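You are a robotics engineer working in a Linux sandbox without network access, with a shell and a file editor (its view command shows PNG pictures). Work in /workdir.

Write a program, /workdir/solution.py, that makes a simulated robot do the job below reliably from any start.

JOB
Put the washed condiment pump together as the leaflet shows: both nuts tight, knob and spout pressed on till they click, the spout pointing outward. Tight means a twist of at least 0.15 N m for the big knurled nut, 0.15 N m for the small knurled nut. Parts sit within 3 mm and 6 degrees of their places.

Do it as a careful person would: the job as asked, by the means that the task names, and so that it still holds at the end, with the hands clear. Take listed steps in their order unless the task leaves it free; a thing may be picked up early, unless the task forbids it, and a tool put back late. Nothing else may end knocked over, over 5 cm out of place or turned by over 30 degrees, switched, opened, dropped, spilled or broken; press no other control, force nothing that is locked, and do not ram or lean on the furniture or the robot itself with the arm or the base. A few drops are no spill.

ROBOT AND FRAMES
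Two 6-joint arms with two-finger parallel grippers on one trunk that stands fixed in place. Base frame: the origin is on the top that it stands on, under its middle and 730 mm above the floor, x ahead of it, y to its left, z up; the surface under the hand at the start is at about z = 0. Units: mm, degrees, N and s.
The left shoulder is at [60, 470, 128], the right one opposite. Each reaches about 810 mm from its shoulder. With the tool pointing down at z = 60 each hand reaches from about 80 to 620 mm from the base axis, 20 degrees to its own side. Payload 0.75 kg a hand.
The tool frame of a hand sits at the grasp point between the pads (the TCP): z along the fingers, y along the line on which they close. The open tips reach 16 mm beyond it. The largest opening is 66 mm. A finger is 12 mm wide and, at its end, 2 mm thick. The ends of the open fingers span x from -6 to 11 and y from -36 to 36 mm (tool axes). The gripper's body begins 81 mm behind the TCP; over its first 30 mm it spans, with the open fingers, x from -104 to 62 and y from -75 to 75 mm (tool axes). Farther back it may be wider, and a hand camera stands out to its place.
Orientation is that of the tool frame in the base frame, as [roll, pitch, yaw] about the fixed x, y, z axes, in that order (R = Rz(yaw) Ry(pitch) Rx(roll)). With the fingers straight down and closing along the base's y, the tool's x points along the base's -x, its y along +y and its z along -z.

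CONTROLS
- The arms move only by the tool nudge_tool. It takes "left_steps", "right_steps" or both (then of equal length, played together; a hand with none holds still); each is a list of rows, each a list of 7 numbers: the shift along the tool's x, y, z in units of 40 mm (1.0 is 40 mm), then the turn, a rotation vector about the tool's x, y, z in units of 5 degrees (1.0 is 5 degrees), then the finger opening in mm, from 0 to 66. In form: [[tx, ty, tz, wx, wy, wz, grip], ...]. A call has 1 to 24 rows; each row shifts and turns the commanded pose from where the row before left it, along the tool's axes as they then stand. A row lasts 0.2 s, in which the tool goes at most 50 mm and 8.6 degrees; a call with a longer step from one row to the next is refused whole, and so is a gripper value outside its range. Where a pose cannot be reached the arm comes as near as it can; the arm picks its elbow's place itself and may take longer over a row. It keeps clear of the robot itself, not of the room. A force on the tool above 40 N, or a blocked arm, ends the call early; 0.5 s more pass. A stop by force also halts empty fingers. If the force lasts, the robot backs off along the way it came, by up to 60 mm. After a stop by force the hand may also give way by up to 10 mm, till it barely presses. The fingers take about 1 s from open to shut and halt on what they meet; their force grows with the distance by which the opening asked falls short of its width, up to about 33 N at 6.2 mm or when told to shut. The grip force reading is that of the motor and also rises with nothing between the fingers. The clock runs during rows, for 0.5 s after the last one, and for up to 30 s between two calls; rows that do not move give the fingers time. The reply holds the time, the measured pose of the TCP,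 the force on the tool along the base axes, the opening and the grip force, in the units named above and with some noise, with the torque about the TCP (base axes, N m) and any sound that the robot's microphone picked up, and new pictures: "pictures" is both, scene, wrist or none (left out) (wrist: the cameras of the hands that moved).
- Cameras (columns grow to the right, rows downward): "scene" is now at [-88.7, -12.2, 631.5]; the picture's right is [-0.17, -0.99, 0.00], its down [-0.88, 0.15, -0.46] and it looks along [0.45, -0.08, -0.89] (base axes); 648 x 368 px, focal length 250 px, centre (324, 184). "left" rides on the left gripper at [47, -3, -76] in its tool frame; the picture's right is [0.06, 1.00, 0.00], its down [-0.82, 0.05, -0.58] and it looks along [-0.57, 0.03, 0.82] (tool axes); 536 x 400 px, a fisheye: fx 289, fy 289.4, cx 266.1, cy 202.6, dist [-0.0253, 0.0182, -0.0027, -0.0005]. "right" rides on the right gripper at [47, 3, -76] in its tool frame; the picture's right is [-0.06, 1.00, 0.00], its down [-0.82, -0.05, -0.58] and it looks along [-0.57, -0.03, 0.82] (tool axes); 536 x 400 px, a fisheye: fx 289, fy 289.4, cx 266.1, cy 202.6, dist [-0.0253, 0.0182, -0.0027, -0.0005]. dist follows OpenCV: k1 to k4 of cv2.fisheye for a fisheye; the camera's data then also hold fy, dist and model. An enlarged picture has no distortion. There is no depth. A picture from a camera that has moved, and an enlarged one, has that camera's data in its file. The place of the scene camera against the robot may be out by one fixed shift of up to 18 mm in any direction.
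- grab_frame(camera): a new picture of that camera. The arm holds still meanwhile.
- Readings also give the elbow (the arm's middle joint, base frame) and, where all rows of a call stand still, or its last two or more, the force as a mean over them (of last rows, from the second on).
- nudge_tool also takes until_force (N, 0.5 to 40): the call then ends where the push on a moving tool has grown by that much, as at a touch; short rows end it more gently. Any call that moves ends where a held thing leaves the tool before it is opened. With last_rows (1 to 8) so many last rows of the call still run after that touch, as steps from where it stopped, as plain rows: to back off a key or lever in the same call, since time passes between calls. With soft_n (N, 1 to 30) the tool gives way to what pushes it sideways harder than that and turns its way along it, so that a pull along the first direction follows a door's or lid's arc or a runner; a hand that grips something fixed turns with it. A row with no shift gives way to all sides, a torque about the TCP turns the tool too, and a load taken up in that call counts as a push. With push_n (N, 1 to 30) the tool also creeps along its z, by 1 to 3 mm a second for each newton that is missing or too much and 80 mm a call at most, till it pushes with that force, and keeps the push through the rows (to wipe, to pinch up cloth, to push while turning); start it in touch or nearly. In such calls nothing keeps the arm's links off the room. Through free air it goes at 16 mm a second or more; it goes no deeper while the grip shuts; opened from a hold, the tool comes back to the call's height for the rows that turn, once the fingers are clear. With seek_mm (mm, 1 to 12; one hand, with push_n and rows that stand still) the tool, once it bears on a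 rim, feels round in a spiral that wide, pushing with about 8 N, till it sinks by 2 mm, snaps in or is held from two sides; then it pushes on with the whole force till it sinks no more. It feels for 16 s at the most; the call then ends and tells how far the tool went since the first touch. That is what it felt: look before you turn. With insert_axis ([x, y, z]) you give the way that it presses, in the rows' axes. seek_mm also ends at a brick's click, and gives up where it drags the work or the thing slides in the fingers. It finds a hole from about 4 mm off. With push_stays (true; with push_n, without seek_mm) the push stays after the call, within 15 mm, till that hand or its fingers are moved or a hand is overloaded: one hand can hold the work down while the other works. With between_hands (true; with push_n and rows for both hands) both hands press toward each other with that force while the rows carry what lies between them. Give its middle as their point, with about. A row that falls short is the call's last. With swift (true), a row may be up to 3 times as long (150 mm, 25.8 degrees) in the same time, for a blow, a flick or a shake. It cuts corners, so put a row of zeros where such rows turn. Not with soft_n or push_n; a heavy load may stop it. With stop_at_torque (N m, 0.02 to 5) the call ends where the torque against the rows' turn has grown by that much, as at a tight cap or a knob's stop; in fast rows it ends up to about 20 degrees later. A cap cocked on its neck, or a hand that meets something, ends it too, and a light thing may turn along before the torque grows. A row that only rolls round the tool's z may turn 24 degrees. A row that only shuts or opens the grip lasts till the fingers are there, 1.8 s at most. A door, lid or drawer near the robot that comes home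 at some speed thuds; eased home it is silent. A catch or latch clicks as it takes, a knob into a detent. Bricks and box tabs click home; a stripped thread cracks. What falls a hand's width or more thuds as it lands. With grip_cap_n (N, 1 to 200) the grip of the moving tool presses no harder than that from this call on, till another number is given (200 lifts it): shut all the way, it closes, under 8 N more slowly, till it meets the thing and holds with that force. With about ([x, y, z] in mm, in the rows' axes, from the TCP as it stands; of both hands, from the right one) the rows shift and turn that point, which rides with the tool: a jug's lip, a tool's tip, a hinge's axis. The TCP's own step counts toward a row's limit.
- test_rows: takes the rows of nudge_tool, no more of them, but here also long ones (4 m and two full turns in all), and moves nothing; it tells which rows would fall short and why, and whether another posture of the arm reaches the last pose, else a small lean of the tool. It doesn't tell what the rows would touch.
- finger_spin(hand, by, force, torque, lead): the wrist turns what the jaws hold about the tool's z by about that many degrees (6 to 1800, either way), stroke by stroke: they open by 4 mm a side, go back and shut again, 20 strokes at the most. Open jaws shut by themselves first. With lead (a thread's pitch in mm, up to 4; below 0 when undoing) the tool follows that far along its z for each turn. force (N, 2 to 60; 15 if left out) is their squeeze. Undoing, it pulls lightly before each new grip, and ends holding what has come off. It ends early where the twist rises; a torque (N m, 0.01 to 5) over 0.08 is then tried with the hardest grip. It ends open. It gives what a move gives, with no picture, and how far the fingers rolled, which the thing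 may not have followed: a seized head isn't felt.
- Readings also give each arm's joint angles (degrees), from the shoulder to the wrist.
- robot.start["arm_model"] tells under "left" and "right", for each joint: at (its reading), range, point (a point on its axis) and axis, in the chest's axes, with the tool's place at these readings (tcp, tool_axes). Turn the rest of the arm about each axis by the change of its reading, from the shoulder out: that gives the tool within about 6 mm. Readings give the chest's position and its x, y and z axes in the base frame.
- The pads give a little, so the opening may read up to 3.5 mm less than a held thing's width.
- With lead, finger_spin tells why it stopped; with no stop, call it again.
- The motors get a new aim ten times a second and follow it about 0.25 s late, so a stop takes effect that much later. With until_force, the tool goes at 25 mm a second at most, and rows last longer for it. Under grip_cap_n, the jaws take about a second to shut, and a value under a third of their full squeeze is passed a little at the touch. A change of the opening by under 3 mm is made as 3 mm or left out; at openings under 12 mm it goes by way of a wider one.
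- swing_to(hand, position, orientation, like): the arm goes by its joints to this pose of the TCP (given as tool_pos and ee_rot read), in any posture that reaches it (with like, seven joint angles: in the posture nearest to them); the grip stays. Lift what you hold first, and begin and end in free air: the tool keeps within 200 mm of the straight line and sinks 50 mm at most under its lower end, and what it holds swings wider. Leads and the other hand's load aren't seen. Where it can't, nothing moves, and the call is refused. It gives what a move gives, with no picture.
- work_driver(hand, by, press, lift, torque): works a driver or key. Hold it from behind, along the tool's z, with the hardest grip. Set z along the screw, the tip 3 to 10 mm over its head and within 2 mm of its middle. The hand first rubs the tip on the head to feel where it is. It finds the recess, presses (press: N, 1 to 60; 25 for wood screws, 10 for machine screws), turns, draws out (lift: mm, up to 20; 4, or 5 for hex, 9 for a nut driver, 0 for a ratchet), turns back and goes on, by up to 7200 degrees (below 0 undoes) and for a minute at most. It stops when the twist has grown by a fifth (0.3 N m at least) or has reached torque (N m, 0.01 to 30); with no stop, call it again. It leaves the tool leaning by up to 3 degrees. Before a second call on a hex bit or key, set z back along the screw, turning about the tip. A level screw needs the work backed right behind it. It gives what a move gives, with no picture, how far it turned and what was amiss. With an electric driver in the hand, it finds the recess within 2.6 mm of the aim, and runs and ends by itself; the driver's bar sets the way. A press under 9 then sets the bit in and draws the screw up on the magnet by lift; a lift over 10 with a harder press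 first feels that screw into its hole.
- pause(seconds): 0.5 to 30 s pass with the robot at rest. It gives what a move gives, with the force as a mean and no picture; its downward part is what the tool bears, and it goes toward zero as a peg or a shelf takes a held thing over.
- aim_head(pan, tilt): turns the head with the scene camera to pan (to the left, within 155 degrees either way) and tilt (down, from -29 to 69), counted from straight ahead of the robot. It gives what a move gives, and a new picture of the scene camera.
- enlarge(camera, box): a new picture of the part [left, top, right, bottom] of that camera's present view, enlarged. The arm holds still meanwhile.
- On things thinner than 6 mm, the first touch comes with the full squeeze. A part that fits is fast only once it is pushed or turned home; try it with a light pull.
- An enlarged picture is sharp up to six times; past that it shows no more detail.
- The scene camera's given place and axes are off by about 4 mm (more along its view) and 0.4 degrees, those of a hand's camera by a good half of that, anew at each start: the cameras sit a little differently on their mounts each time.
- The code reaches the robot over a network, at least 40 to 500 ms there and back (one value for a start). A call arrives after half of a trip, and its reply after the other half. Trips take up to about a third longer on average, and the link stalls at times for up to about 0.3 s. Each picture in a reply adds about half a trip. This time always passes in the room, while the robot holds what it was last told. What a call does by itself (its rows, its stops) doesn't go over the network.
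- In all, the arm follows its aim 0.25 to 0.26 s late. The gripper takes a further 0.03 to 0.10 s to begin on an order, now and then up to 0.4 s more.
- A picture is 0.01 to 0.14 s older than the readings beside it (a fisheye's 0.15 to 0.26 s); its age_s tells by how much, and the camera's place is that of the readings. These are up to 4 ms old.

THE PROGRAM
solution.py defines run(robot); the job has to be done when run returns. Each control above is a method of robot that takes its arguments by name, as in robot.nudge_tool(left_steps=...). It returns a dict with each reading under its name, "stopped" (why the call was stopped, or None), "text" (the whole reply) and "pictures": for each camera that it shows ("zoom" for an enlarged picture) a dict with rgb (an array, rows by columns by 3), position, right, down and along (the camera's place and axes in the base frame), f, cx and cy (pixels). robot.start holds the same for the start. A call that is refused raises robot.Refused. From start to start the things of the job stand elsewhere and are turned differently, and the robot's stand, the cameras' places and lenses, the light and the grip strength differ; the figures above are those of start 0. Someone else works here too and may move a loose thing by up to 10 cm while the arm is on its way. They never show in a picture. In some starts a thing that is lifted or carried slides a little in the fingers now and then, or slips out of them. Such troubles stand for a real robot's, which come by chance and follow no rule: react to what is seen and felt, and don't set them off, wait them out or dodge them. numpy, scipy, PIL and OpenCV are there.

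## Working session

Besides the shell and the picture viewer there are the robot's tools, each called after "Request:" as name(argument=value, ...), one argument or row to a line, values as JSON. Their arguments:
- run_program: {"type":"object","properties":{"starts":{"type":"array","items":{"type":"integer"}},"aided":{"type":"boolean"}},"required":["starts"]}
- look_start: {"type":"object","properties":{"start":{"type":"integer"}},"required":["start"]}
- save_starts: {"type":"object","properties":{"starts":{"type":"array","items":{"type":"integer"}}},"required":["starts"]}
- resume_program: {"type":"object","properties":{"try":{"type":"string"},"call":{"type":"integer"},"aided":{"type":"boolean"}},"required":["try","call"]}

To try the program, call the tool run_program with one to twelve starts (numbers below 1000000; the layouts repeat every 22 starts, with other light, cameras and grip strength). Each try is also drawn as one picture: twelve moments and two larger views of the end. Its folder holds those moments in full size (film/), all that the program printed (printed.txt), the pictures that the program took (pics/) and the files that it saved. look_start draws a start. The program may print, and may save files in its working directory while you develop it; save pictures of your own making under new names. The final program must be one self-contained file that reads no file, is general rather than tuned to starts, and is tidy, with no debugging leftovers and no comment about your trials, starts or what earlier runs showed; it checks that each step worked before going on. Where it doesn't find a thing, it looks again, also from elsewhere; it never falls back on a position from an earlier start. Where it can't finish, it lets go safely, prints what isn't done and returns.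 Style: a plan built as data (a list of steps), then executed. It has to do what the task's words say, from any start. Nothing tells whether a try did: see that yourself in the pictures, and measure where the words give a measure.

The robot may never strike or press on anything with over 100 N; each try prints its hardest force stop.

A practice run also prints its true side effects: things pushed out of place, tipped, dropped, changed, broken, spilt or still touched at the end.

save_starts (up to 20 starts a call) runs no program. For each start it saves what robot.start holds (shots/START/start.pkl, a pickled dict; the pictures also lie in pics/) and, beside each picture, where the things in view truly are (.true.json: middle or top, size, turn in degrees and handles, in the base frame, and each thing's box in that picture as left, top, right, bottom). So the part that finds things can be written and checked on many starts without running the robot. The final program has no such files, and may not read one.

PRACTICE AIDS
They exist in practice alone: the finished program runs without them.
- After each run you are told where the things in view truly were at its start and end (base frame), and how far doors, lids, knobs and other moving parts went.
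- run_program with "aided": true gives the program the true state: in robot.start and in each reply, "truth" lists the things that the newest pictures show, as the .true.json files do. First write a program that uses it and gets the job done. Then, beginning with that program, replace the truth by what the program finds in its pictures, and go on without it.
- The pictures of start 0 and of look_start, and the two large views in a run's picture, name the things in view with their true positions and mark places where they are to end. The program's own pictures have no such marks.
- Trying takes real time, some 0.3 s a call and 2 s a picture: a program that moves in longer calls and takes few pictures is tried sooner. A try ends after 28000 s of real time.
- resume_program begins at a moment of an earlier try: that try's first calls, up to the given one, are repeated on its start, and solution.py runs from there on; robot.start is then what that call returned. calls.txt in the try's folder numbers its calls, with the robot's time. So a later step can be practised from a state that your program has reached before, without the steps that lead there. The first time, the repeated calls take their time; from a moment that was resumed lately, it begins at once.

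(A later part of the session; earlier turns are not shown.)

```bash
cd /workdir; cat src/45_parts.py src/60_bench.py src/65_grasps.py
```

```text
# ---------------------------------------------------------------------------
# The pump's parts and what stands round them. A part's origin is the middle of
# its foot as it sits in the pump; the spout and the riser point along x.
# ---------------------------------------------------------------------------

BARREL, RISER = vec(-33, 0, 0), vec(37, 0, 0)


def fillet(radius, height, size, top):
    """The profile of a rounded rim."""
    angles = np.radians((90, 60, 30, 0) if top else (0, 30, 60, 90))
    return [(radius - size + size * np.sin(a), height + (-size if top else size) * (1 - np.cos(a))) for a in angles]


def spout_shapes():
    path = [(13.5, 0, 28.3), (47, 0, 32.6), (52, 0, 30), (63.6, 0, 15.2)]
    cap = Lathe([(14.5, 0), *fillet(14.5, 36, 2.5, True)], rings=[(11.3, 0, -1)])
    return [cap] + [pipe(a, b, 5.4, rims=(False, b is path[-1])) for a, b in zip(path, path[1:])]


def rests(*ways):
    """Rotations in which a thing may lie: each way is (spin, pitch, yaws)."""
    return [turn(Z * yaw) @ turn(Y * pitch) @ turn(Z * spin) for spin, pitch, yaws in ways for yaw in yaws]


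def every(degrees, span=360):
    return range(0, span, degrees)


STANDING, INVERTED = (0, 0, [0]), (0, 180, [0])
Kind = namedtuple("Kind", "thing tone rests leaning steady")


def kind(name, shapes, tone, ways, leaning=(), steady=(STANDING,)):
    """ways: how the thing may lie on the flat; leaning: how on a board's edge; steady: how it may be set down."""
    return name, Kind(Thing(name, shapes), tone, rests(*ways), rests(*leaning), rests(*steady))


COLLAR = [drum(12, 0, 15, rings=[(6.3, 15, 1), (6.3, 0, -1)])], "yellow", [STANDING, (0, 90, every(30, 180))], \
    [(0, 26, every(45))], [STANDING, (0, 90, every(45, 180))]
LEAFLET = [Slab(np.array(oblong(300, 420)) - (150, 0), -3, 0)], "white", [(0, 119.5, range(-42, 43, 3))]
KINDS = dict([
    kind("body", [Slab(oblong(134.4, 74.5, 18), 0, 17.8),
                  drum(20.9, 17.8, 85, place=frame(BARREL)),
                  drum(18, 85, 107, rings=[(15.3, 107, 1)], place=frame(BARREL)),
                  drum(13.9, 17.8, 85, place=frame(RISER)),
                  drum(11, 85, 128, rings=[(7.6, 128, 1)], place=frame(RISER))], None, [(0, 0, every(10))]),
    kind("cover plate", [Slab(oblong(148, 58), 0, 8, holes=[(BARREL[0], 0, 18.9), (RISER[0], 0, 11.8)])],
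         "black", [(0, 0, every(6))], steady=[(0, 0, every(45))]),
    kind("inlet ball", [Ball(9.5)], "white", [STANDING]),
    kind("outlet ball", [Ball(7)], "red", [STANDING]),
    kind("first collar", *COLLAR),
    kind("second collar", *COLLAR),
    kind("knob", [Lathe(fillet(18.8, 12.2, 2.7, False) + fillet(18.8, 26, 2.7, True)),
                  drum(10.8, 0, 12.2, rings=[(6.1, 0, -1)], rims=(True, False))], "black",
         [STANDING, INVERTED, (0, 90, every(20)), (0, 58, every(30))], [(0, 22, every(60))],
         [STANDING, INVERTED, (0, 90, every(45))]),
    kind("big nut", [drum(23.5, 0, 21, rings=[(6.3, 21, 1), (18.4, 0, -1)])], None,
         [STANDING, INVERTED, (0, 90, every(30))], [(0, 13, every(60))], [STANDING, INVERTED, (0, 90, every(45))]),
    kind("small nut", [drum(16.5, 0, 14, rings=[(11.4, 14, 1), (11.4, 0, -1)])], None,
         [STANDING, (0, 90, every(30, 180))], [(0, 18, every(60))], [STANDING, INVERTED, (0, 90, every(45))]),
    kind("plunger", [Lathe([(14, 0), (14.9, 1), (14.9, 16.3)], rings=[(14.9, 6, 0), (14.9, 9.6, 0)]),
                     Lathe([(5.9, 16.3), (5.9, 96.5), (4.9, 97.5)])], "white",
         [STANDING, (0, 96.3, every(10))], steady=[STANDING, (0, 96.3, every(45))]),
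    kind("spout", spout_shapes(), None,
         [(0, 0, every(20)), (0, 178, every(12)), (82, 90, every(12)), (-82, 90, every(12))],
         [(side * spin, pitch, every(12)) for side in (1, -1) for spin, pitch in ((86, 76), (86, 108), (97, 90))],
         [(82, 90, every(45)), (-82, 90, every(45)), (0, 178, every(45))]),
    kind("spring", [Coil(12.85, 1.1, np.interp(np.arange(199) / 22, (0.75, 8.25), (1.15, 56.85)), 22)], None,
         [(0, 0, every(45)), (0, 90, every(12)), (180, 90, every(12, 180))], steady=[STANDING, (0, 90, every(45))]),
    kind("peg board", [Slab(oblong(169, 219), 0, 8),
                       drum(10.3, 8, 32.5, place=frame((-40, 75.3, 0))),
                       drum(9.3, 8, 25, place=frame((-45, 0.3, 0))),
                       drum(20.1, 8, 19.7, rings=[(15.9, 19.7, 1)], place=frame((40, 5.4, 0))),
                       drum(11, 8, 10.5, rings=[(7, 10.5, 1)], place=frame((-45, -70, 0))),
                       drum(8.8, 8, 10, rings=[(5, 10, 1)], place=frame((40, -70, 0)))], "blue", [(0, 0, every(3))]),
    kind("drying board", [Slab(oblong(189, 229), 0, 8)]
         + [Slab(np.array(oblong(8, 68)) + (x, 74), 8, 20) for x in (-60, 60)], "blue", [(0, 0, every(3))]),
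    kind("first leaflet", *LEAFLET),
    kind("second leaflet", *LEAFLET),
])
BOARDS, LEAFLETS = ("peg board", "drying board"), ("first leaflet", "second leaflet")
PARTS = [name for name in KINDS if name not in BOARDS + LEAFLETS]

POLE = Thing("trunk", [pipe((0, 0, 30), (-150, 0, 560), 30)])
FOOT = Thing("trunk foot", [drum(50.3, 0, 32.6, rims=(False, True))], frame((1.8, 0.3, 0)))
ARM_PLATE = Thing("arm plate", [Slab([111.3 * heading(22.5 + 45 * k)[:2] for k in range(8)], 0, 6)])
ARM_TURRET = Thing("arm turret", [drum(72, 6, 80), block((-300, -85), (-70, 70), (0, 60))])
STAND = [FOOT] + [ARM_PLATE.at(frame((60, y, 0))) for y in (470, -470)]
ARM_BASE = Thing("arm base", [drum(105, 0, 6), drum(72, 6, 80)], STAND[2].T)
UPRIGHTS = [POLE] + [ARM_TURRET.at(plate.T) for plate in STAND[1:]]


# ---------------------------------------------------------------------------
# What is on the bench, and how much room it leaves to a hand.
# ---------------------------------------------------------------------------

BOARD_TOP, RAIL_TOP = 8.0, 20.0


class Bench:
    """things: all that has been found, by name. fitted: the parts that are in the pump.
    doubted: things that are no longer where they were last seen. clutter: points that stand for
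    whatever else is on the table."""

    def __init__(self):
        self.things = {}
        self.fitted = ["body"]
        self.doubted = set()
        self.clutter = np.zeros((0, 3))

    @property
    def pump(self):
        return [self.things[name] for name in self.fitted if name in self.things]

    def others(self, *names):
        return [thing for name, thing in self.things.items() if name not in names]

    def lost(self, names):
        return [name for name in names if name in self.doubted or name not in self.things]

    def in_pump(self, place):
        """The pose of a part that sits at this place in the body's frame."""
        return self.things["body"].T @ frame(place)

    def kind(self, name):
        """What to look for under a name: the body comes with all that is in it."""
        if name != "body" or len(self.pump) < 2:
            return KINDS[name]
        back = inverse(self.things[name].T)
        return KINDS[name]._replace(thing=Thing(name, [thing.moved(back) for thing in self.pump]))

    def without(self, names):
        other = copy.copy(self)
        other.things = {thing.name: thing for thing in self.others(*names, *self.fitted * ("body" in names))}
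        return other

    def put(self, thing):
        """Notes where a thing has been found."""
        if thing.name == "body" and self.pump:
            self.move_pump(thing.T @ inverse(self.things["body"].T))
        else:
            self.things[thing.name] = thing
        self.doubted.discard(thing.name)

    def move_pump(self, move):
        for thing in self.pump:
            self.things[thing.name] = thing.moved(move)

    def floor(self, points, margin=0.0, rails=False):
        """The height of the table or of a board under points."""
        height = np.zeros(points.shape[:-1])
        for board in (self.things[name] for name in BOARDS if name in self.things):
            for slab in board.shapes if rails else board.shapes[:1]:
                if isinstance(slab, Slab):
                    height[slab.covers(apply(inverse(board.T), points), margin)] = slab.high
        return height

    def uneven(self, point, radius):
        """Whether a board's edge runs near a point."""
        return bool(np.ptp(self.floor(point + circle(radius, 10)[0] * radius)))

    def collides(self, thing):
        """Whether a thing would reach well into another."""
        rivals = self.others(*BOARDS) if thing.name in PARTS else self.others()
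        pairs = [pair for other in rivals for pair in itertools.permutations((thing, other))]
        return any(a.contains(b.beads()).mean() > 0.08 for a, b in pairs)

    def beads(self, *but):
        """Points on all that rises above the floor."""
        clouds = [self.clutter] + [thing.beads() for thing in (POLE, FOOT, ARM_BASE)]
        for thing in self.others(*but):
            cloud = thing.beads()
            clouds.append(cloud[cloud[:, 2] > BOARD_TOP + 1] if thing.name in BOARDS else cloud)
        return np.concatenate(clouds)


def distance_to(hull, points):
    return (points @ hull.normals.T - hull.offsets).max(1).min(initial=100.0)


def hand_room(T, opening, beads):
    """How far the points lie from the fingers and from the rest of the hand, beyond what each needs."""
    points = apply(inverse(T), beads)
    points = points[(np.abs(points - (-20, 0, -95)) < (130, 115, 150)).all(1)]
    points[:, 1] = np.abs(points[:, 1])
    behind = points[points[:, 2] < -40]
    return min(distance_to(jaws(opening).shapes[0], points) - 2, *(distance_to(part, behind) - 7 for part in HAND))


def floor_room(T, opening, bench):
    """The same for the floor, and for many poses at once."""
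    rooms = []
    for shapes, need in ((jaws(opening).shapes, 1.5), (HAND, 7)):
        corners = np.concatenate([shape.corners for shape in shapes])
        points = corners @ np.swapaxes(T[..., :3, :3], -1, -2) + T[..., None, :3, 3]
        rooms.append((points[..., 2] - bench.floor(points, 1.5)).min(-1) - need)
    return np.minimum(*rooms)


def forearm_room(arm, q, tree):
    elbow, wrist = arm.chain.skeleton(q + arm.errors[:6])[0][[2, 4]]
    return tree.query(np.linspace(elbow, wrist, 10))[0].min() - 45


# ---------------------------------------------------------------------------
# Choosing grasps and routes.
# ---------------------------------------------------------------------------

Grip = namedtuple("Grip", "width heights spins tilts lean place fee", defaults=[np.eye(4), 0.0])
Grip.__doc__ = """How a part is held: across this width, at one of these heights on its axis (the first
is best), turned by one of the spins round that axis and tilted about the jaws' line, best by lean.
A spare grip has an axis of its own, at a place in the part, and serves only to move it on the table."""
ROUND, WIDE, ANY = tuple(range(0, 360, 15)), tuple(range(-60, 61, 10)), tuple(range(-180, 180, 10))
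GRIPS = {
    "inlet ball": Grip(19, (10.5, 12), ROUND, WIDE, 10),
    "outlet ball": Grip(14, (9, 10), ROUND, WIDE, 10),
    "spring": Grip(28, (48, 42, 53), ROUND, ANY, 15),
    "plunger": Grip(11.8, (72, 82, 62, 50, 38, 30), ROUND, ANY, 15),
    "cover plate": Grip(58, (4, 8), (0, 180), WIDE, 0),
    "big nut": Grip(47, (11, 14, 7), ROUND, ANY, 15),
    "small nut": Grip(33, (9.5, 11.5, 7, 4.5, 2.5), ROUND, ANY, 15),
    "spout": Grip(29, (20, 14, 26, 9), ROUND + (82, 98, 262, 278), ANY, 15),
    "first collar": Grip(24, (10, 12, 7.5), ROUND, ANY, 15),
    "second collar": Grip(24, (10, 12, 7.5), ROUND, ANY, 15),
    "knob": Grip(37.6, (19, 22, 15), ROUND, ANY, 15),
}
SPARE_GRIPS = {"spout": [Grip(36, (0,), (0, 180), ANY, 0, frame(18 * Z, turn(X * 90)), 1.0),
                         Grip(10.8, (30, 38), ROUND, ANY, 90, frame(26.6 * Z, turn(Y * 82.7)), 3.0)]}
UNSYMMETRIC = ("cover plate", "spout")
REVERSIBLE = ("spring", "first collar", "second collar")
TWO_FACED = (*REVERSIBLE, "small nut", "cover plate")
BITE = 6.0
PINCH = PAD + (TIP - BITE) * Z
BACK_OFF = 55.0
RELAY, SEAT_FEE = 5.5, 0.5
Choice = namedtuple("Choice", "cost arm thing grasp width opening goal", defaults=[None] * 6)
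NO_CHOICE = Choice(np.inf)


def cheapest(choices):
    return min([NO_CHOICE, *choices], key=lambda choice: choice.cost)


def jaw_opening(width, gap):
    return int(min(width + 2 * gap, WIDEST))


@functools.lru_cache(maxsize=None)
def grasps(name):
    """The tool's poses in the part's frame, by height, tilt and spin; their costs; the heights' widths."""
    main, cloud = GRIPS[name], KINDS[name].thing.beads()
    rows = [(grip, *pair) for grip in [main, *SPARE_GRIPS.get(name, ())] for pair in enumerate(grip.heights)]
    costs = np.full((len(rows), len(main.tilts), len(main.spins)), np.inf)
    poses = np.tile(np.eye(4), (*costs.shape, 1, 1))
    for i, (grip, rank, height) in enumerate(rows):
        for (j, tilt), (k, spin) in itertools.product(enumerate(grip.tilts), enumerate(grip.spins)):
            T = poses[i, j, k] = grip.place @ frame(height * Z, pointing(spin, tilt)) @ frame(-PINCH)
            jutting = cloud[np.abs(apply(inverse(T), cloud)[:, 1]) > grip.width / 2 + 1]
            room = min(hand_room(T, jaw_opening(grip.width, gap), jutting) for gap in (0, 4, 8))
            costs[i, j, k] = grip.fee + 0.7 * rank + (min(abs(tilt - grip.lean), 70) / 25) ** 2 + cramp(room + 1)
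    return poses, costs, [grip.width for grip, _, _ in rows]


def cramp(room):
    """The cost of having so few mm to spare."""
    return np.where(room < 0, np.inf, np.clip(1 - room / 6, 0, 1) ** 2 * 3)


def strain(q):
    """The cost of postures: a stretched elbow, a straight wrist and a rolled forearm serve badly."""
    cost = (np.maximum(75 - q[..., 2], 0) / 15) ** 2 + (np.maximum(40 - q[..., 4], 0) / 12) ** 2 \
        + (q[..., 3] / 70) ** 2 + (np.maximum(np.abs(q[..., 5]) - 130, 0) / 30) ** 2
    return np.nan_to_num(cost, nan=np.inf, posinf=np.inf)


def backed(T, mm):
    return T @ frame(-mm * Z)


def rate(arm, thing, bench, gap, rise=25.0, beads=None, lenience=0.0):
    """What each grasp of a thing costs where it is. Without beads, only the floor is heeded."""
    poses, costs, widths = grasps(thing.name)
    poses, openings = thing.T @ poses, [jaw_opening(width, gap) for width in widths]
    lifted = frame(rise * Z) @ poses
    q = arm.postures(poses)
    costs = costs + np.maximum(strain(q), 0.5 * strain(arm.postures(lifted)))
    costs[~np.isfinite(strain(arm.postures(backed(poses, 30))))] = np.inf
    costs += cramp((np.min([arm.own_room(T) for T in (poses, lifted, backed(poses, 40))], axis=0) + 6) / 6 + lenience)
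    for i, viable in enumerate(np.isfinite(costs)):
        costs[i, viable] += cramp(2 * floor_room(poses[i, viable], openings[i], bench) + lenience)
    if beads is not None:
        tree = cKDTree(beads)
        near = beads[norm(beads - thing.middle, axis=1) < 330]
        stages = poses, lifted, backed(poses, BACK_OFF), backed(poses, BACK_OFF / 2)
        for index in zip(*np.nonzero(np.isfinite(costs))):
            room = forearm_room(arm, q[index], tree)
            for T in stages:
                if room + lenience >= 0:
                    room = min(room, hand_room(T[index], openings[index[0]], near))
            costs[index] += cramp(room + lenience)
    return costs


def best_pair(name, here, there):
    """The cheapest grasp that serves in two places: its cost, its index, and its spin's index there."""
    spins = np.broadcast_to(np.arange(here.shape[2]), here.shape)
    if name not in UNSYMMETRIC:
        there, spins = there.min(2, keepdims=True), np.broadcast_to(there.argmin(2)[..., None], here.shape)
    total = here + there - np.nan_to_num(grasps(name)[1], posinf=0)
    index = np.unravel_index(np.argmin(total), total.shape)
    return total[index], index, spins[index]


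def turned_over(thing):
    return thing.at(thing.T @ about(thing.centre, turn(X * 180)))


class Planner:
    """spent: the tool's poses in which the present part has been taken to no avail. lenience: by how
    many mm the room that the hand wants round it has been cut, for want of any other way."""

    def __init__(self, arms, bench):
        self.arms, self.bench = arms, bench
        self.start_afresh()

    def start_afresh(self):
        self.spent, self.lenience = [], 0.0

    def picks(self, arm, thing):
        """Ways to take a thing up: (thing, gap beside the fingers, costs of its grasps)."""
        beads, found = self.bench.beads(thing.name), []
        for end in [thing] + [turned_over(thing)] * int(thing.name in REVERSIBLE and abs(thing.axis[2]) < 0.5):
            poses = end.T @ grasps(thing.name)[0]
            way = np.minimum(np.nan_to_num(np.abs(arm.postures(poses) - arm.q)[..., 3:].sum(-1)) / 30, 1.5)
            again = sum(norm((poses - T)[..., :3, :] * (1, 1, 1, 0.01), axis=(-2, -1)) < 0.8 for T in self.spent)
            for gap, extra in ((8, 0), (4, 1.5), (2, 3))[:2 + bool(self.lenience)]:
                costs = rate(arm, end, self.bench, gap, 25, beads, self.lenience) + extra + way + 4 * again
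                found.append((end, gap, costs))
        return [pick for pick in found if np.isfinite(pick[2]).any()]

    @staticmethod
    def choose(arm, picks, goal, there, extra=0.0):
        choices = []
        for thing, gap, here in picks:
            cost, index, spin = best_pair(thing.name, here, there)
            poses, _, widths = grasps(thing.name)
            spun, width = goal.T @ poses[(*index[:2], spin)] @ inverse(poses[index]), widths[index[0]]
            choices.append(Choice(cost + extra, arm, thing, poses[index], width, jaw_opening(width, gap), spun))
        return cheapest(choices)

    def free_spots(self, name):
        """Places on the table with room all round, that both arms reach."""
        spots = np.array(list(itertools.product(range(120, 330, 30), range(-330, 100, 30), [0])), float)
        beads = np.concatenate([self.bench.beads(name)] + [self.bench.things[board].beads() for board in BOARDS
                                                           if board in self.bench.things])
        room = cKDTree(beads[beads[:, 2] < 140, :2]).query(spots[:, :2])[0]
        reach = norm((spots - self.arms[0].chain.shoulder)[:, :2], axis=1)
        merit = np.minimum(room, 110) - 0.25 * np.abs(reach - 430)
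        spots, merit, chosen = spots[room > 60], merit[room > 60], []
        for spot in spots[np.argsort(-merit)]:
            if all(norm(spot - other) > 70 for other in chosen):
                chosen.append(spot)
        return chosen[:4]

    def rests(self, thing):
        return [resting(thing, R, spot) for spot in self.free_spots(thing.name) for R in KINDS[thing.name].steady]

    def relay(self, name, picks, at_seat, beads):
        """The best way to set a part down elsewhere, from where it can go on to its seat."""
        main, rests = self.arms[0], self.rests(self.bench.things[name])
        tables = [rate(main, rest, self.bench, 6) + RELAY + angle_between(rest.axis, Z) / 60 for rest in rests]
        onward = [best_pair(name, table, at_seat)[0] for table in tables]
        by_way = np.min([at_seat + np.inf] + [table + cost for table, cost in zip(tables, onward)], axis=0)
        onward = [min(cost, best_pair(name, table, by_way)[0]) for table, cost in zip(tables, onward)]

        def transfer(arm, rest, cost, beads=None):
            if beads is not None and np.isfinite(cost):
                cost = max(cost, min(best_pair(name, rate(main, rest, self.bench, 6, beads=beads), there)[0] + RELAY
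                                     for there in (at_seat, by_way)))
            return self.choose(arm, picks[arm], rest, rate(arm, rest, self.bench, 6, beads=beads), cost)

        ways = [(arm, *pair) for arm in picks for pair in zip(rests, onward) if picks[arm] and np.isfinite(pair[1])]
        ways.sort(key=lambda way: transfer(*way).cost)
        return cheapest(transfer(*way, beads) for way in ways[:6])

    def carry(self, arm, goals, gap, rise=25.0, fee=0.0):
        """The best way to bring what an arm holds to one of some poses, each dearer than the last by a fee."""
        name, beads = arm.held.name, self.bench.beads()
        poses, costs, _ = grasps(name)
        apart = norm((poses - inverse(arm.held.T))[..., :3, :] * (1, 1, 1, 0.03), axis=(-2, -1)) + 9 * np.isinf(costs)
        picks = [(arm.load, gap, np.where(apart == apart.min(), costs, np.inf))]

        def to(k, beads=None):
            goal = arm.held.at(goals[k])
            return self.choose(arm, picks, goal, rate(arm, goal, self.bench, gap, rise, beads, 3.0), k * fee)

        return cheapest(to(k, beads) for k in sorted(range(len(goals)), key=lambda k: to(k).cost)[:4])

    def plan(self, name, seats, rise):
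        """How to take a part up so as to bring it to one of its seats, or first to a better place on
        the table. Returns the choice and whether its goal is a seat."""
        main, thing, beads = self.arms[0], self.bench.things[name], self.bench.beads(name)
        at_seat = np.min([rate(main, thing.at(seat), self.bench, 4, rise, beads, self.lenience) + k * SEAT_FEE
                          for k, seat in enumerate(seats)], axis=0)
        at_seat[len(GRIPS[name].heights):] = np.inf
        picks = {main: self.picks(main, thing)}
        choice = direct = self.choose(main, picks[main], thing.at(seats[0]), at_seat)
        if direct.cost > 2 * RELAY:
            picks.update({arm: self.picks(arm, thing) for arm in self.arms[1:]})
            choice = cheapest([direct, self.relay(name, picks, at_seat, beads)])
        return choice, choice is direct

    def easiest(self, arm, poses, spare, rise=0.0, fees=0.0):
        """Which of some poses the arm takes most easily, with so many mm to spare, and rises from."""
        beads, poses = self.bench.beads(), np.array(poses)
        q = arm.postures(poses)
        costs = np.maximum(strain(q), strain(arm.postures(frame(rise * Z) @ poses))) + fees
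        costs += np.nan_to_num(np.abs(q - arm.q).sum(-1)) / 100
        costs += cramp(np.array([hand_room(T, round(arm.grip), beads) for T in poses]) - spare)
        costs += cramp(arm.own_room(poses) / 4)
        if costs.min() == np.inf:
            raise Setback("the arm does not reach there")
        return np.argmin(costs)

    def route(self, arm, goal):
        """Joint angles along a way to a posture that keeps the hand and its load clear of everything."""
        beads = self.bench.beads()
        tree = cKDTree(beads)

        def room(q):
            T = arm.pose_at(q)
            rooms = [hand_room(T, round(arm.grip if arm.held is None else arm.width), beads),
                     floor_room(T, round(WIDEST), self.bench), forearm_room(arm, q, tree), arm.own_room(T) + 5]
            if arm.held is not None:
                load = arm.held.moved(T).beads()
                rooms += [tree.query(load)[0].min() - 4, (load[:, 2] - self.bench.floor(load)).min()]
            return min(rooms)

        def slack(q):
            """The room beyond what is wanted: 25 mm, but less near the ends if they are cramped."""
            return room(q) - min(25, *(spare - 1 + 0.2 * norm(arm.pose_at(q)[:3, 3] - end) for end, spare in needs))

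        begin, way, best = arm.q, None, -18
        needs = [(arm.pose_at(q)[:3, 3], room(q)) for q in (begin, goal)]
        for corners in detours(arm, begin, goal) if needs[1][1] > -7 else ():
            legs = list(zip(corners, corners[1:]))
            least = 0
            for q in (q for leg in legs for q in arm.sweep(*leg, 12.0)):
                least = min(least, slack(q))
                if least <= best:
                    break
            path = [q for leg in legs for q in arm.sweep(*leg)]
            if least > best and arm.may_follow(path):
                way, best = path, least
            if best == 0:
                break
        if way is None:
            raise Setback("there is no clear way for the arm")
        return way


def detours(arm, begin, goal):
    """Chains of postures from one to another, the shortest first: the hand may first go straight up,
    and the arm may rise, fold, and keep the hand's slant or not."""
    lifted = arm.postures(shifted(arm.pose_at(begin), 45 * Z))
    yield [begin, goal]
    for rise, fold, lift, keep in sorted(itertools.product((0, 5, 10, 16, 24, 34), (0, 12, 25), (0, 8), (0, 1)), key=sum):
        offset, first = vec(0, -rise - fold, fold, 0, keep * rise, 0), [begin, lifted] if lift else [begin]
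        corners = first + [first[-1] + offset, goal + offset] * bool(rise + fold) + [goal]
        if len(corners) > 2 and rise >= keep and arm.chain.room(np.array(corners)).min() >= 1:
            yield corners


def resting(thing, R, spot):
    """The thing in this rotation, lying on the level of a spot with its middle over it."""
    middle = R @ thing.centre
    return thing.at(frame(spot - (*middle[:2], (thing.cloud @ R.T)[:, 2].min()), R))
```

```bash
cd /workdir; cat src/70_search.py src/75_eyes.py
```

```text
# ---------------------------------------------------------------------------
# Finding things whose places are not known.
# ---------------------------------------------------------------------------

WORK_AREA = Slab(np.array(oblong(700, 960)) + (350, -150), -1, 0)
SQUAT = ("knob", "big nut", "small nut", "first collar", "second collar")
Candidate = namedtuple("Candidate", "evidence score thing")


def oddity(thing):
    """What is held against a squat part that does not stand on its foot."""
    return min(angle_between(thing.axis, Z) / 300, 0.15) * (thing.name in SQUAT)


def widened(mask, pixels):
    return cv2.distanceTransform((~mask).astype(np.uint8), cv2.DIST_L2, 5) <= pixels


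def opened(mask, pixels):
    """What is left of a mask where discs of this radius fit into it."""
    return widened(~widened(~mask, pixels), pixels)


def expanses(mask, pixels):
    """The pieces of a mask that are larger than a square of this side."""
    labels = ndimage.label(mask)[0]
    return mask & (np.bincount(labels.ravel()) > pixels ** 2)[labels]


def paint(view, things, grow=0):
    """The mask of the things in a view."""
    mask = np.zeros(view.image.shape[:2], np.uint8)
    for thing in things:
        for shape in thing.shapes:
            points = apply(thing.T, shape.beads())
            pixels = view.project(points[(points - view.eye) @ view.T[:3, 2] > 5])
            if len(pixels) > 2:
                cv2.fillConvexPoly(mask, cv2.convexHull(np.round(pixels).astype(np.int32)), 1)
    return widened(mask > 0, grow) if grow else mask > 0


def tones(view, table):
    """Masks of the colours, which are judged against that of the table."""
    logs = np.log(np.maximum(view.image, 0) + 6)
    red, green, blue = np.moveaxis(logs - np.median(logs[table], axis=0), 2, 0)
    warm, cool, light = red - green, blue - green, (red + green + blue) / 3
    glaring = (light > -0.05) & (warm < -0.2) & (cool - warm > 0.56)
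    return {"red": (warm > 0.4) & (light > -1.1),
            "yellow": (cool < -0.35) & (warm < 0.15) & (light > -0.9),
            "blue": ((warm < -0.38) & (cool > 0.25)) | glaring,
            "white": (cool > 0.1) & (warm > -0.33) & (light > -0.05) & ~glaring,
            "black": (light < -0.5) & (cool > 0.03) & (warm > -0.4),
            "table": (warm > -0.08) & (warm < 0.3) & (cool < 0.1) & (cool > -0.45) & (light > -1.3) & (light < 0.3)}


class Search:
    """Looks through one view. It tries each kind of thing, in each way that it may lie, at the places
    where the view shows its colour, or edges that nothing known accounts for."""

    def __init__(self, view, bench, hiders):
        self.view, self.bench, self.hiders = view, bench, list(hiders)
        width, height = view.size.astype(int)
        pixels = np.dstack(np.meshgrid(np.arange(0, width, 2), np.arange(0, height, 2)))
        ground = view.on_level(pixels.reshape(-1, 2), 0).reshape(*pixels.shape[:2], 3)
        area = WORK_AREA.covers(ground)
        self.area = cv2.resize(area.astype(np.uint8), (width, height)) > 0
        self.scale = view.scale(np.median(ground[area], axis=0))
        self.area &= ~paint(view, hiders, self.px(4))
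        bare = self.area & ~paint(view, bench.others())
        self.tones = tones(view, bare if bare.any() else self.area)
        self.plain = self.tones["table"] | self.tones["blue"] | expanses(self.tones["white"], self.px(80))
        kinds = np.argmax([self.tones[tone] for tone in ("table", "blue", "red", "yellow")] + [~self.plain], axis=0)
        borders = cv2.morphologyEx(kinds.astype(np.uint8), cv2.MORPH_GRADIENT, np.ones((5, 5), np.uint8)) > 0
        view.emphasis, view.fields = np.where(borders, 1, 0.5).astype(np.float32), {}
        view.field(1.5)
        self.edges = view.fields[0]

    def px(self, mm):
        return max(1, round(mm * self.scale))

    def heed_table(self):
        """Lets those edges count most that border on the table, and so are not printed ones."""
        table = widened(expanses(opened(self.tones["table"], 2), self.px(40)), 4)
        self.edges = self.edges * np.where(table, 1, 0.3).astype(np.float32)[..., None]

    def explain(self):
        """Takes the edges of all known things out of the view's edge field."""
        known = self.bench.others()
        taken = np.zeros(self.area.shape, np.uint8)
        for pixel in np.round(self.view.outline(known, self.hiders, 2.0)[1]).astype(int):
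            cv2.circle(taken, pixel.tolist(), self.px(1.6), 1, -1)
        self.view.fields = {0: self.edges * (1 - taken[..., None])}
        plain = self.plain | paint(self.view, self.bench.others(*BOARDS), self.px(2))
        self.odd = self.area & ~plain
        self.enclosed = self.odd & ~opened(~(plain & self.area), self.px(60))

    def share(self, mask, pixels):
        """Which of the places in the picture lie on a mask."""
        return self.view.sample(pixels, mask.view(np.uint8)) > 0

    def peaks(self, image, mm, least):
        """Where a picture, blurred by so much, is highest all round."""
        shrink = max(1, self.px(mm) // 3)
        image = cv2.resize(image.astype(np.float32), None, None, 1 / shrink, 1 / shrink, cv2.INTER_AREA)
        image = cv2.GaussianBlur(image, (0, 0), self.px(mm) / shrink, borderType=cv2.BORDER_CONSTANT)
        rows, columns = np.nonzero((image > least) & (image == ndimage.maximum_filter(image, 7)))
        spots = []
        for spot in np.c_[columns, rows][np.argsort(-image[rows, columns])] * shrink + shrink // 2:
            if all(norm(spot - other) > self.px(2.5 * mm) for other in spots):
                spots.append(spot)
        return spots

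    def spots(self, kind):
        radius, tone = kind.thing.radius, kind.tone
        if kind.thing.name not in PARTS:
            return self.peaks(self.tones[tone], 0.25 * radius, 0.5)
        odd = self.enclosed
        spots = self.peaks(odd & self.tones[tone] if tone else odd, max(3, radius / 5), 0.3 if radius > 70 else 0.12)
        ring = circle(1, 0.2)[0][:, :2] * self.px(radius + 15)
        return [spot for spot in spots if self.share(odd, spot + ring).mean() < 0.6]

    def grounded(self, thing):
        """The thing moved along its line of sight till it rests on the table, a board or a rail."""
        ray = unit(thing.middle - self.view.eye)
        for height in (0, BOARD_TOP, RAIL_TOP):
            thing = thing.at(shifted(thing.T, ray * (height - thing.beads()[:, 2].min()) / ray[2]))
            beads = thing.beads()
            if (beads[:, 2] > self.bench.floor(beads, -1.5, rails=True) - 3.5).all():
                break
        return thing

    def slid(self, thing, shift):
        """The thing moved on its level, so that it shifts by so much in the picture."""
        goal = self.view.on_level(self.view.project(thing.middle) + shift, thing.middle[2])[0]
        return thing.at(shifted(thing.T, goal - thing.middle))

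    def guesses(self, kind, spot):
        """Ways to lay a thing's outline near a spot in the picture, roughly; the best first."""
        view, guesses = self.view, []
        for R in kind.rests + kind.leaning * self.bench.uneven(view.on_level(spot, 10)[0], kind.thing.radius + 8):
            thing = resting(kind.thing, R, 0 * Z)
            thing = thing.at(shifted(thing.T, view.on_level(spot, thing.middle[2])[0] * (1, 1, 0)))
            scale = view.scale(thing.middle)
            _, pixels, normals = view.outline([thing], (), np.clip(thing.radius / 10, 3, 12) * scale)
            if len(pixels) >= 8:
                reach = 6 + thing.radius * (0.9 if thing.name == "plunger" else 0.5)
                scores, shifts = view.slide(pixels, normals, reach * scale, max(1.5, round(2 * self.scale)))
                best = np.unravel_index(np.argmax(scores), scores.shape)
                guesses.append((scores[best] - oddity(thing), self.slid(thing, shifts[best])))
        return sorted(guesses, key=lambda guess: -guess[0])

    def refined(self, thing):
        hiders = self.hiders + self.bench.others(*BOARDS)
        tilt = 0.05 if thing.name not in PARTS[2:] or abs(thing.axis[2]) > 0.9999 else 5
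        for reaches in ((4, 3, 2), (2, 1.5)):
            thing = self.grounded(thing) if thing.name in PARTS else thing
            thing = self.slid(thing, self.view.best_shift([thing], self.px(2), hiders)[0])
            doubt = spread(3, 3, 0.05, tilt, tilt, 5)
            thing = thing.moved(fit([thing], self.view, thing.middle, doubt, None, hiders, reaches).move)
        if thing.name in PARTS:
            thing = self.grounded(thing)
            depth = np.r_[unit(thing.middle - self.view.eye), 0 * Z] * self.bench.uneven(thing.middle, thing.radius + 8)
            thing.doubt = spread(1, 1, 2 * (tilt > 1), 1.5 * tilt, 1.5 * tilt, 3) + 25 * np.outer(depth, depth)
        return thing

    def weigh(self, thing):
        """How well a thing shows where it is put: its score, and that summed along its outline."""
        view, tone = self.view, KINDS[thing.name].tone
        hiders = self.hiders + self.bench.others(*BOARDS)
        _, pixels, normals = view.outline([thing], hiders, 3.0)
        if thing.name in BOARDS and len(pixels):
            bare = np.any([self.share(self.plain, pixels + side * normals) for side in (-3, 3)], axis=0)
            pixels, normals = pixels[bare], normals[bare]
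        in_area = WORK_AREA.covers(thing.T[:3, 3], 300 * (thing.name in LEAFLETS))
        whole = len(thing.edges(view.eye, 3.0 / view.scale(thing.T[:3, 3]))[0]) * (thing.name in PARTS)
        if len(pixels) < max(10, 0.5 * whole) or not in_area or self.bench.collides(thing):
            return Candidate(0, 0, thing)
        score = (view.sample(pixels, view.field(1.5)) * doubled(normals)).sum(1).mean()
        middle = pixels.mean(0)
        if tone:
            inside = paint(view, [thing]) & ~paint(view, hiders)
            score *= min(1, 0.3 + 1.5 * self.tones[tone][inside].sum() / max(inside.sum(), 1))
        if thing.name in PARTS:
            rim = pixels[ConvexHull(pixels, qhull_options="QJ").vertices]
            score *= min(1, 1.2 - 0.7 * self.share(self.odd, rim + self.px(3) * unit(rim - middle)).mean())
        return Candidate((score - oddity(thing) - 0.15) * len(pixels), score, thing)

    def find(self, kinds, sure):
        """Puts those things of these kinds that show on the bench, the plainest first, and returns them."""
        self.explain()
        trials, drawn, found = [], {}, []
        for kind in kinds:
            name, shapes = kind.thing.name, id(kind.thing.shapes)
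            if shapes not in drawn:
                spots = self.spots(kind)
                guesses = [guess for spot in spots for guess in self.guesses(kind, spot)[:max(3, 15 // len(spots))]]
                guesses.sort(key=lambda guess: -guess[0])
                drawn[shapes] = [self.refined(thing) for score, thing in guesses[:15] if score > 0.15]
                if name in BOARDS:
                    drawn[shapes] += [thing.at(thing.T @ frame(R=turn(180 * Z))) for thing in drawn[shapes]]
            trials += [thing.named(name) for thing in drawn[shapes]]
        while candidates := [candidate for candidate in map(self.weigh, trials) if candidate.score > sure]:
            best = max(candidates, key=lambda candidate: candidate.evidence).thing
            found.append(best)
            self.bench.things[best.name] = best
            self.explain()
            trials = [candidate.thing for candidate in candidates if candidate.thing.name != best.name]
        self.view.fields = {0: self.edges}
        return found

    def clutter(self):
        """Points that fill the space where large unknown things may stand."""
        solid = ~opened(~expanses(opened(self.odd, self.px(5)), self.px(60)), self.px(6))
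        corners = WORK_AREA.corners
        ground = np.array(list(itertools.product(*map(np.arange, corners.min(0)[:2], corners.max(0)[:2], (8, 8)), [0])))
        points = []
        for height in range(0, 80, 8):
            ground = ground[self.share(solid, self.view.project(ground + height * Z))] if len(ground) else ground
            points.append(ground + height * Z)
        return np.concatenate(points[1:])


def mosaic(link, scene):
    """The middle of the scene camera's picture, put together from nine enlarged ones."""
    width, height, rows, tiles = 162, 92, [], []
    for top in 40 + height * np.arange(3):
        rows.append([])
        for left in 110 + width * np.arange(3):
            box = [int(edge) for edge in (left, top, left + width, top + height)]
            tiles.append(link("enlarge", camera="scene", box=box)["pictures"]["zoom"])
            whole = scene["rgb"][top:top + height, left:left + width].astype(float)
            small = cv2.resize(tiles[-1]["rgb"], (width, height), interpolation=cv2.INTER_AREA)
            fair = (whole.max(2) < 240) & (whole.min(2) > 30)
            gain = np.median(whole[fair] / np.maximum(small[fair], 1), axis=0) if fair.any() else 1
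            rows[-1].append(np.clip(tiles[-1]["rgb"] * gain, 0, 255))
    return {**tiles[0], "rgb": np.vstack([np.hstack(row) for row in rows])}


def locate_camera(view):
    """Sets the scene camera's pose right by the robot's own stand."""
    trials = []
    for rise in (-12, -4, 4, 12):
        view.T = shifted(view.told, rise * Z)
        view.T = inverse(sight(STAND, view, view.eye, spread(10, 10, 6, 0.3, 0.3, 0.3), UPRIGHTS).move) @ view.T
        trials.append((view.agreement(STAND, UPRIGHTS), view.T))
    view.T = max(trials, key=lambda trial: trial[0])[1]


# ---------------------------------------------------------------------------
# Keeping the bench up to date by what the cameras show.
# ---------------------------------------------------------------------------

FAINT, SURE, PLAIN = 0.3, 0.5, 0.7
SIDE_ON = 0.45


def level(T):
    """The pose stood upright on the table."""
    return frame(T[:3, 3] * (1, 1, 0), turn(Z * bearing(T[:3, 0])))


def carried(old, new):
    """The motion from one pose of a part to another, less the spin where that is of no account."""
    if old.name in UNSYMMETRIC:
        return new.T @ inverse(old.T)
    return shifted(about(old.middle, turn_onto(old.axis, new.axis)), new.middle - old.middle)


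def along_axes(R, shifts, turns):
    """A doubt with these scatters along and round the axes of R."""
    both = block_diag(R, R)
    return both @ spread(*shifts, *turns) @ both.T


def refit(thing, view, pivot, doubt, hiders, anew=False):
    """The thing where the view shows it, and how well it shows. Where it shows poorly, the doubt is
    widened. A spring has to be tried in several spins."""
    spring, trials = thing.name == "spring", []
    loose = np.r_[0 * Z, thing.axis] * (10 if spring else 0)
    for factor, handicap in ((1, 0), (9, 0.08)):
        for spin in range(0, 360, 40) if spring and (anew or handicap) else (0,):
            spun = thing.moved(about(thing.middle, turn(thing.axis * spin)))
            found = sight([spun], view, pivot, factor * doubt + thing.doubt + np.outer(loose, loose), hiders)
            seen = spun.moved(found.move)
            trials.append((seen, view.agreement([seen], hiders), handicap))
        seen, score, _ = max(trials, key=lambda trial: trial[1] - trial[2])
        if score > SURE + 0.1:
            break
    seen.doubt = thing.doubt / 3
    return seen, score


def is_red(view, ball):
    red, green, _ = view.sample(view.project(ball.middle + circle(4, 2)[0] * 4)).mean(0)
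    return red > 1.7 * green


class Eyes:
    def __init__(self, link, bench):
        self.link, self.bench, self.head = link, bench, None

    @staticmethod
    def hiders(arm):
        return [arm.fingers] + ([] if arm.held is None else [arm.load])

    def overview(self):
        """The scene camera's picture of the bench: whole, and enlarged."""
        picture = self.link("aim_head", pan=-8, tilt=62)["pictures"]["scene"]
        view = View(picture, self.head)
        if self.head is None:
            locate_camera(view)
            self.head = view.T
        return view, View(mosaic(self.link, picture), self.head)

    def survey(self):
        """Finds all that the scene camera shows, the large and plain things first."""
        whole, enlarged = self.overview()
        search = Search(whole, self.bench, UPRIGHTS + STAND)
        search.heed_table()
        search.find([KINDS[name] for name in LEAFLETS], 0.22)
        search = Search(enlarged, self.bench, UPRIGHTS + STAND)
        for names, sure in ((BOARDS, 0.35), (PARTS[:1], 0.35), (PARTS[1:9], 0.6), (PARTS[1:], 0.35)):
            search.find([KINDS[name] for name in self.bench.lost(names)], sure)
        self.bench.clutter = search.clutter()

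    def search(self, view, hiders, names, sure):
        """Those of the named things that a view shows, wherever they were thought to be."""
        search = Search(view, self.bench.without(names), hiders + UPRIGHTS + STAND)
        return search.find([self.bench.kind(name) for name in names], sure)

    def review(self, view, hiders, wanted=(), sure=0.5):
        """Looks for the wanted things, and for any loose part that does not show where it should."""
        bench, names = self.bench, list(wanted)
        for thing in bench.others(*wanted, *bench.fitted, *BOARDS, *LEAFLETS):
            before = hiders + UPRIGHTS + bench.others(thing.name, *BOARDS)
            shown = len(view.outline([thing], before)[0]) * 4 / view.scale(thing.middle)
            if thing.name in bench.doubted or (shown > 4 * thing.radius and view.best_shift([thing], 5, before)[1] < 0.3):
                names.append(thing.name)
        for thing in self.search(view, hiders, names, sure) if names else ():
            bench.put(thing)

    def take_bearings(self, arm):
        """Sets the arm's idea of its pose right by all that is known on the bench. Returns the picture."""
        view = arm.view()
        arm.calibrate(view, self.bench.others("spring", *self.bench.doubted), self.hiders(arm))
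        return view

    def close_look(self, arm, thing, mm):
        """A loose part as it shows within a few times mm of where it is put, and how well."""
        tilt = 0.3 if abs(thing.axis[2]) > 0.9995 else 2 * mm
        doubt = spread(mm, mm, 0.6 + 0.1 * tilt, tilt, tilt, 1.5 * mm)
        hiders = [arm.fingers] + self.bench.others(thing.name)
        return refit(thing, arm.view(thing.beads()), thing.middle, doubt, hiders, mm > 1)

    def see(self, arm, name, mm, whole=None):
        """Finds a loose part again. If it shows poorly or lies oddly, the whole picture is searched
        for a better match."""
        trials = [self.close_look(arm, self.bench.things[name], mm)]
        if whole and (trials[0][1] < PLAIN or oddity(trials[0][0]) > 0.02):
            trials += [self.close_look(arm, rival, mm) for rival in self.search(whole, [arm.fingers], [name], 0.3)]
        seen, score = max(trials, key=lambda trial: trial[1] - oddity(trial[0]) / 3)
        if score < FAINT + 0.08:
            self.bench.doubted.add(name)
            raise Setback(f"the {name} is not where it was")
        self.bench.put(seen)
        return seen

    def see_load(self, arm, view=None, fresh=False):
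        """Finds how a part sits in the fingers: it may have slid up or down, or swung round the pads."""
        load, tool = arm.load, arm.tool
        doubt = along_axes(tool[:3, :3], (0.3, 1.0 if fresh else 0.3, 0.3), (1.0, 2.0, 1.0)) + spread(0, 0, 1.5, 0, 0, 0)
        pivot, view = apply(tool, PINCH), view or arm.view(load.beads())

        def moved(slide, swing):
            thing = load.moved(shifted(about(pivot, turn(tool[:3, 1] * swing)), -slide * Z))
            handicap = 0.06 * bool(slide or swing) + 0.007 * (slide + abs(swing))
            return *refit(thing, view, pivot, doubt, [arm.fingers] + self.bench.pump), handicap

        trials = [moved(0, 0)]
        sure, plain = (SURE - 0.08, SURE) if load.name == "spring" else (SURE, PLAIN)
        if trials[0][1] < plain:
            trials += [moved(*way) for way in itertools.product((0, 3.5, 7), (0, -9, 9, -20, 20)) if any(way)]
        seen, score, _ = max(trials, key=lambda trial: trial[1] - trial[2])
        if score >= sure:
            arm.held = seen.moved(inverse(tool))
        elif fresh or trials[0][1] < FAINT:
            raise Setback(f"the {load.name} has shifted in the fingers")

    def see_touching(self, arm, view, lead, height):
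        """The same for a part whose point lead is known to bear on a rim at this height. That tells
        how far off it is, unless it is seen from the side."""
        load = arm.load
        point = apply(load.T, lead)
        ray = unit(point - view.eye)
        if ray[2] > -SIDE_ON or abs(height - point[2]) > 2.5:
            return
        load = load.at(shifted(load.T, ray * (height - point[2]) / ray[2]))
        doubt = spread(1, 1, 0.1, 0, 0, 0) + along_axes(arm.tool[:3, :3], 0 * Z, (0.3, 0.5, 0.3))
        seen, score = refit(load, view, apply(load.T, lead), doubt, [arm.fingers] + self.bench.pump)
        if score >= SURE:
            arm.held = seen.moved(inverse(arm.tool))

    def see_pump(self, arm, mm=1.0):
        """Finds the pump again, by all in it but the plunger, which may lean. Returns the picture,
        which also shows the arm's load."""
        bench, hiders = self.bench, self.hiders(arm)
        body = bench.things["body"]
        view = arm.view(np.concatenate([thing.beads() for thing in bench.pump + hiders[1:]]))
        back = level(body.T) @ inverse(body.T)
        things = [thing.moved(back) for thing in bench.pump if thing.name != "plunger"]
        hiders += [thing for thing in bench.pump if thing.name == "plunger"]
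        pivot = min(apply(level(body.T), [BARREL + 100 * Z, RISER + 100 * Z]), key=lambda post: norm(post - arm.tool[:3, 3]))

        def within(mm, yaw):
            spun = about(pivot, turn(Z * yaw))
            found = sight([thing.moved(spun) for thing in things], view, pivot, spread(mm, mm, 0.5, 0.2, 0.2, 0.7 * mm), hiders)
            return found._replace(move=found.move @ spun)

        found = within(mm, 0)
        if found.share < 0.58:
            wider = max((within(3 * mm, yaw) for yaw in range(-9, 10, 3)), key=lambda other: other.share)
            found = wider if wider.share > found.share + 0.08 else found
        if found.share >= 0.35:
            bench.move_pump(found.move @ back)
        elif found.count > 100:
            bench.doubted.add("body")
            raise Setback("the pump is not where it was")
        if found.share >= 0.5 and "cover plate" in bench.fitted:
            self.see_plate(arm, view)
        return view

    def see_plate(self, arm, view):
        """Finds where the cover plate lies, within the play of its holes."""
        self.see_fitted(arm, view, "cover plate", spread(0.2, 0.2, 0.01, 0.01, 0.01, 0.4))
        plate, middle = self.bench.things["cover plate"], self.bench.in_pump(85 * Z)
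        play = norm(apply(plate.T, [BARREL, RISER]) - apply(middle, [BARREL, RISER]), axis=1).max()
        self.bench.put(plate.at(between(middle, plate.T, 1 / max(play, 1))))

    def shows_in_barrel(self, view, thing, mm):
        """How well a part shows in the barrel or through its mouth."""
        lid = Thing("lid", [Slab(oblong(200, 200), 106, 107, holes=[(0, 0, 15.3)])], self.bench.in_pump(BARREL))
        return refit(thing, view, thing.middle, spread(mm, mm, mm, 0.1, 0.1, 0.1), [lid], True)[1]

    def see_fitted(self, arm, view, name, doubt):
        """Finds how a part stands in the pump. Tells whether it shows."""
        thing, hiders = self.bench.things[name], self.hiders(arm) + self.bench.others(name)
        spins = [thing.at(thing.T @ frame(R=turn(Z * yaw))) for yaw in (range(-60, 61, 2) if name == "spout" else (0,))]
        spins.sort(key=lambda spun: -view.agreement([spun], hiders, 3))
        seen, score = max((refit(spun, view, spun.T[:3, 3], doubt, hiders) for spun in spins[:5]), key=lambda trial: trial[1])
        if score >= SURE:
            self.bench.things[name] = seen
        return score >= SURE
```

```bash
cd /workdir; for s in 22 23 26 27 30 33 34 35 36 37 38 40; do echo "== $s"; grep -E 'PRINT|NO PLAN' runs/057_start$s/log.txt | cut -c1-150; tail -1 runs/057_start$s/calls.txt | cut -c1-100; done
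```

```text
== 22
[500 1886s] PRINT The pump is put together.
500 1130.0 s nudge_tool
== 23
[373 1133s] PRINT put the outlet ball into the riser: the right arm was stopped in row 9 (right hand): the held thing left the tool; the commanded pos
[442 1456s] PRINT put the spout on the riser: the left arm is held up
[470 1764s] PRINT put the spout on the riser: the left arm is held up
[535 2140s] PRINT put the spout on the riser: the left arm is held up
[700 2509s] PRINT The pump is put together.
700 1319.4 s nudge_tool
== 26
[572 2004s] PRINT The pump is put together.
572 1161.8 s nudge_tool
== 27
[407 1340s] PRINT put the second collar on the rod: the hand would come too near the robot's body
[480 1551s] PRINT The pump is put together.
480 860.1 s nudge_tool
== 30
[222 660s] PRINT put the big nut on the barrel: the right arm was stopped in row 6 (right hand): the held thing left the tool; the commanded pose is n
[223 661s] PRINT put the big nut on the barrel: the big nut has slipped
[256 703s] PRINT put the big nut on the barrel: the right arm was stopped in row 6 (right hand): the held thing left the tool; the commanded pose is n
[527 1487s] PRINT The pump is put together.
527 869.9 s nudge_tool
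== 33
[538 1836s] PRINT The pump is put together.
538 1094.6 s nudge_tool
== 34
[563 1861s] PRINT The pump is put together.
563 1068.6 s nudge_tool
== 35
[185 702s] PRINT put the small nut on the riser: the right arm was stopped in row 6 (right hand): the held thing left the tool; the commanded pose is 
[256 944s] PRINT put the small nut on the riser: the small nut does not go in
[653 2253s] PRINT The pump is put together.
653 1376.6 s nudge_tool
== 36
[368 1231s] PRINT put the spout on the riser: the right arm was stopped in row 6 (right hand): the held thing left the tool; the commanded pose is now
[543 1907s] PRINT The pump is put together.
543 997.3 s nudge_tool
== 37
[448 1511s] PRINT The pump is put together.
448 806.6 s nudge_tool
== 38
[542 1921s] PRINT The pump is put together.
542 1078.3 s nudge_tool
== 40
[451 1823s] PRINT put the first collar on the rod: the first collar is not where it was
[562 2127s] PRINT The pump is put together.
562 1221.1 s nudge_tool
```

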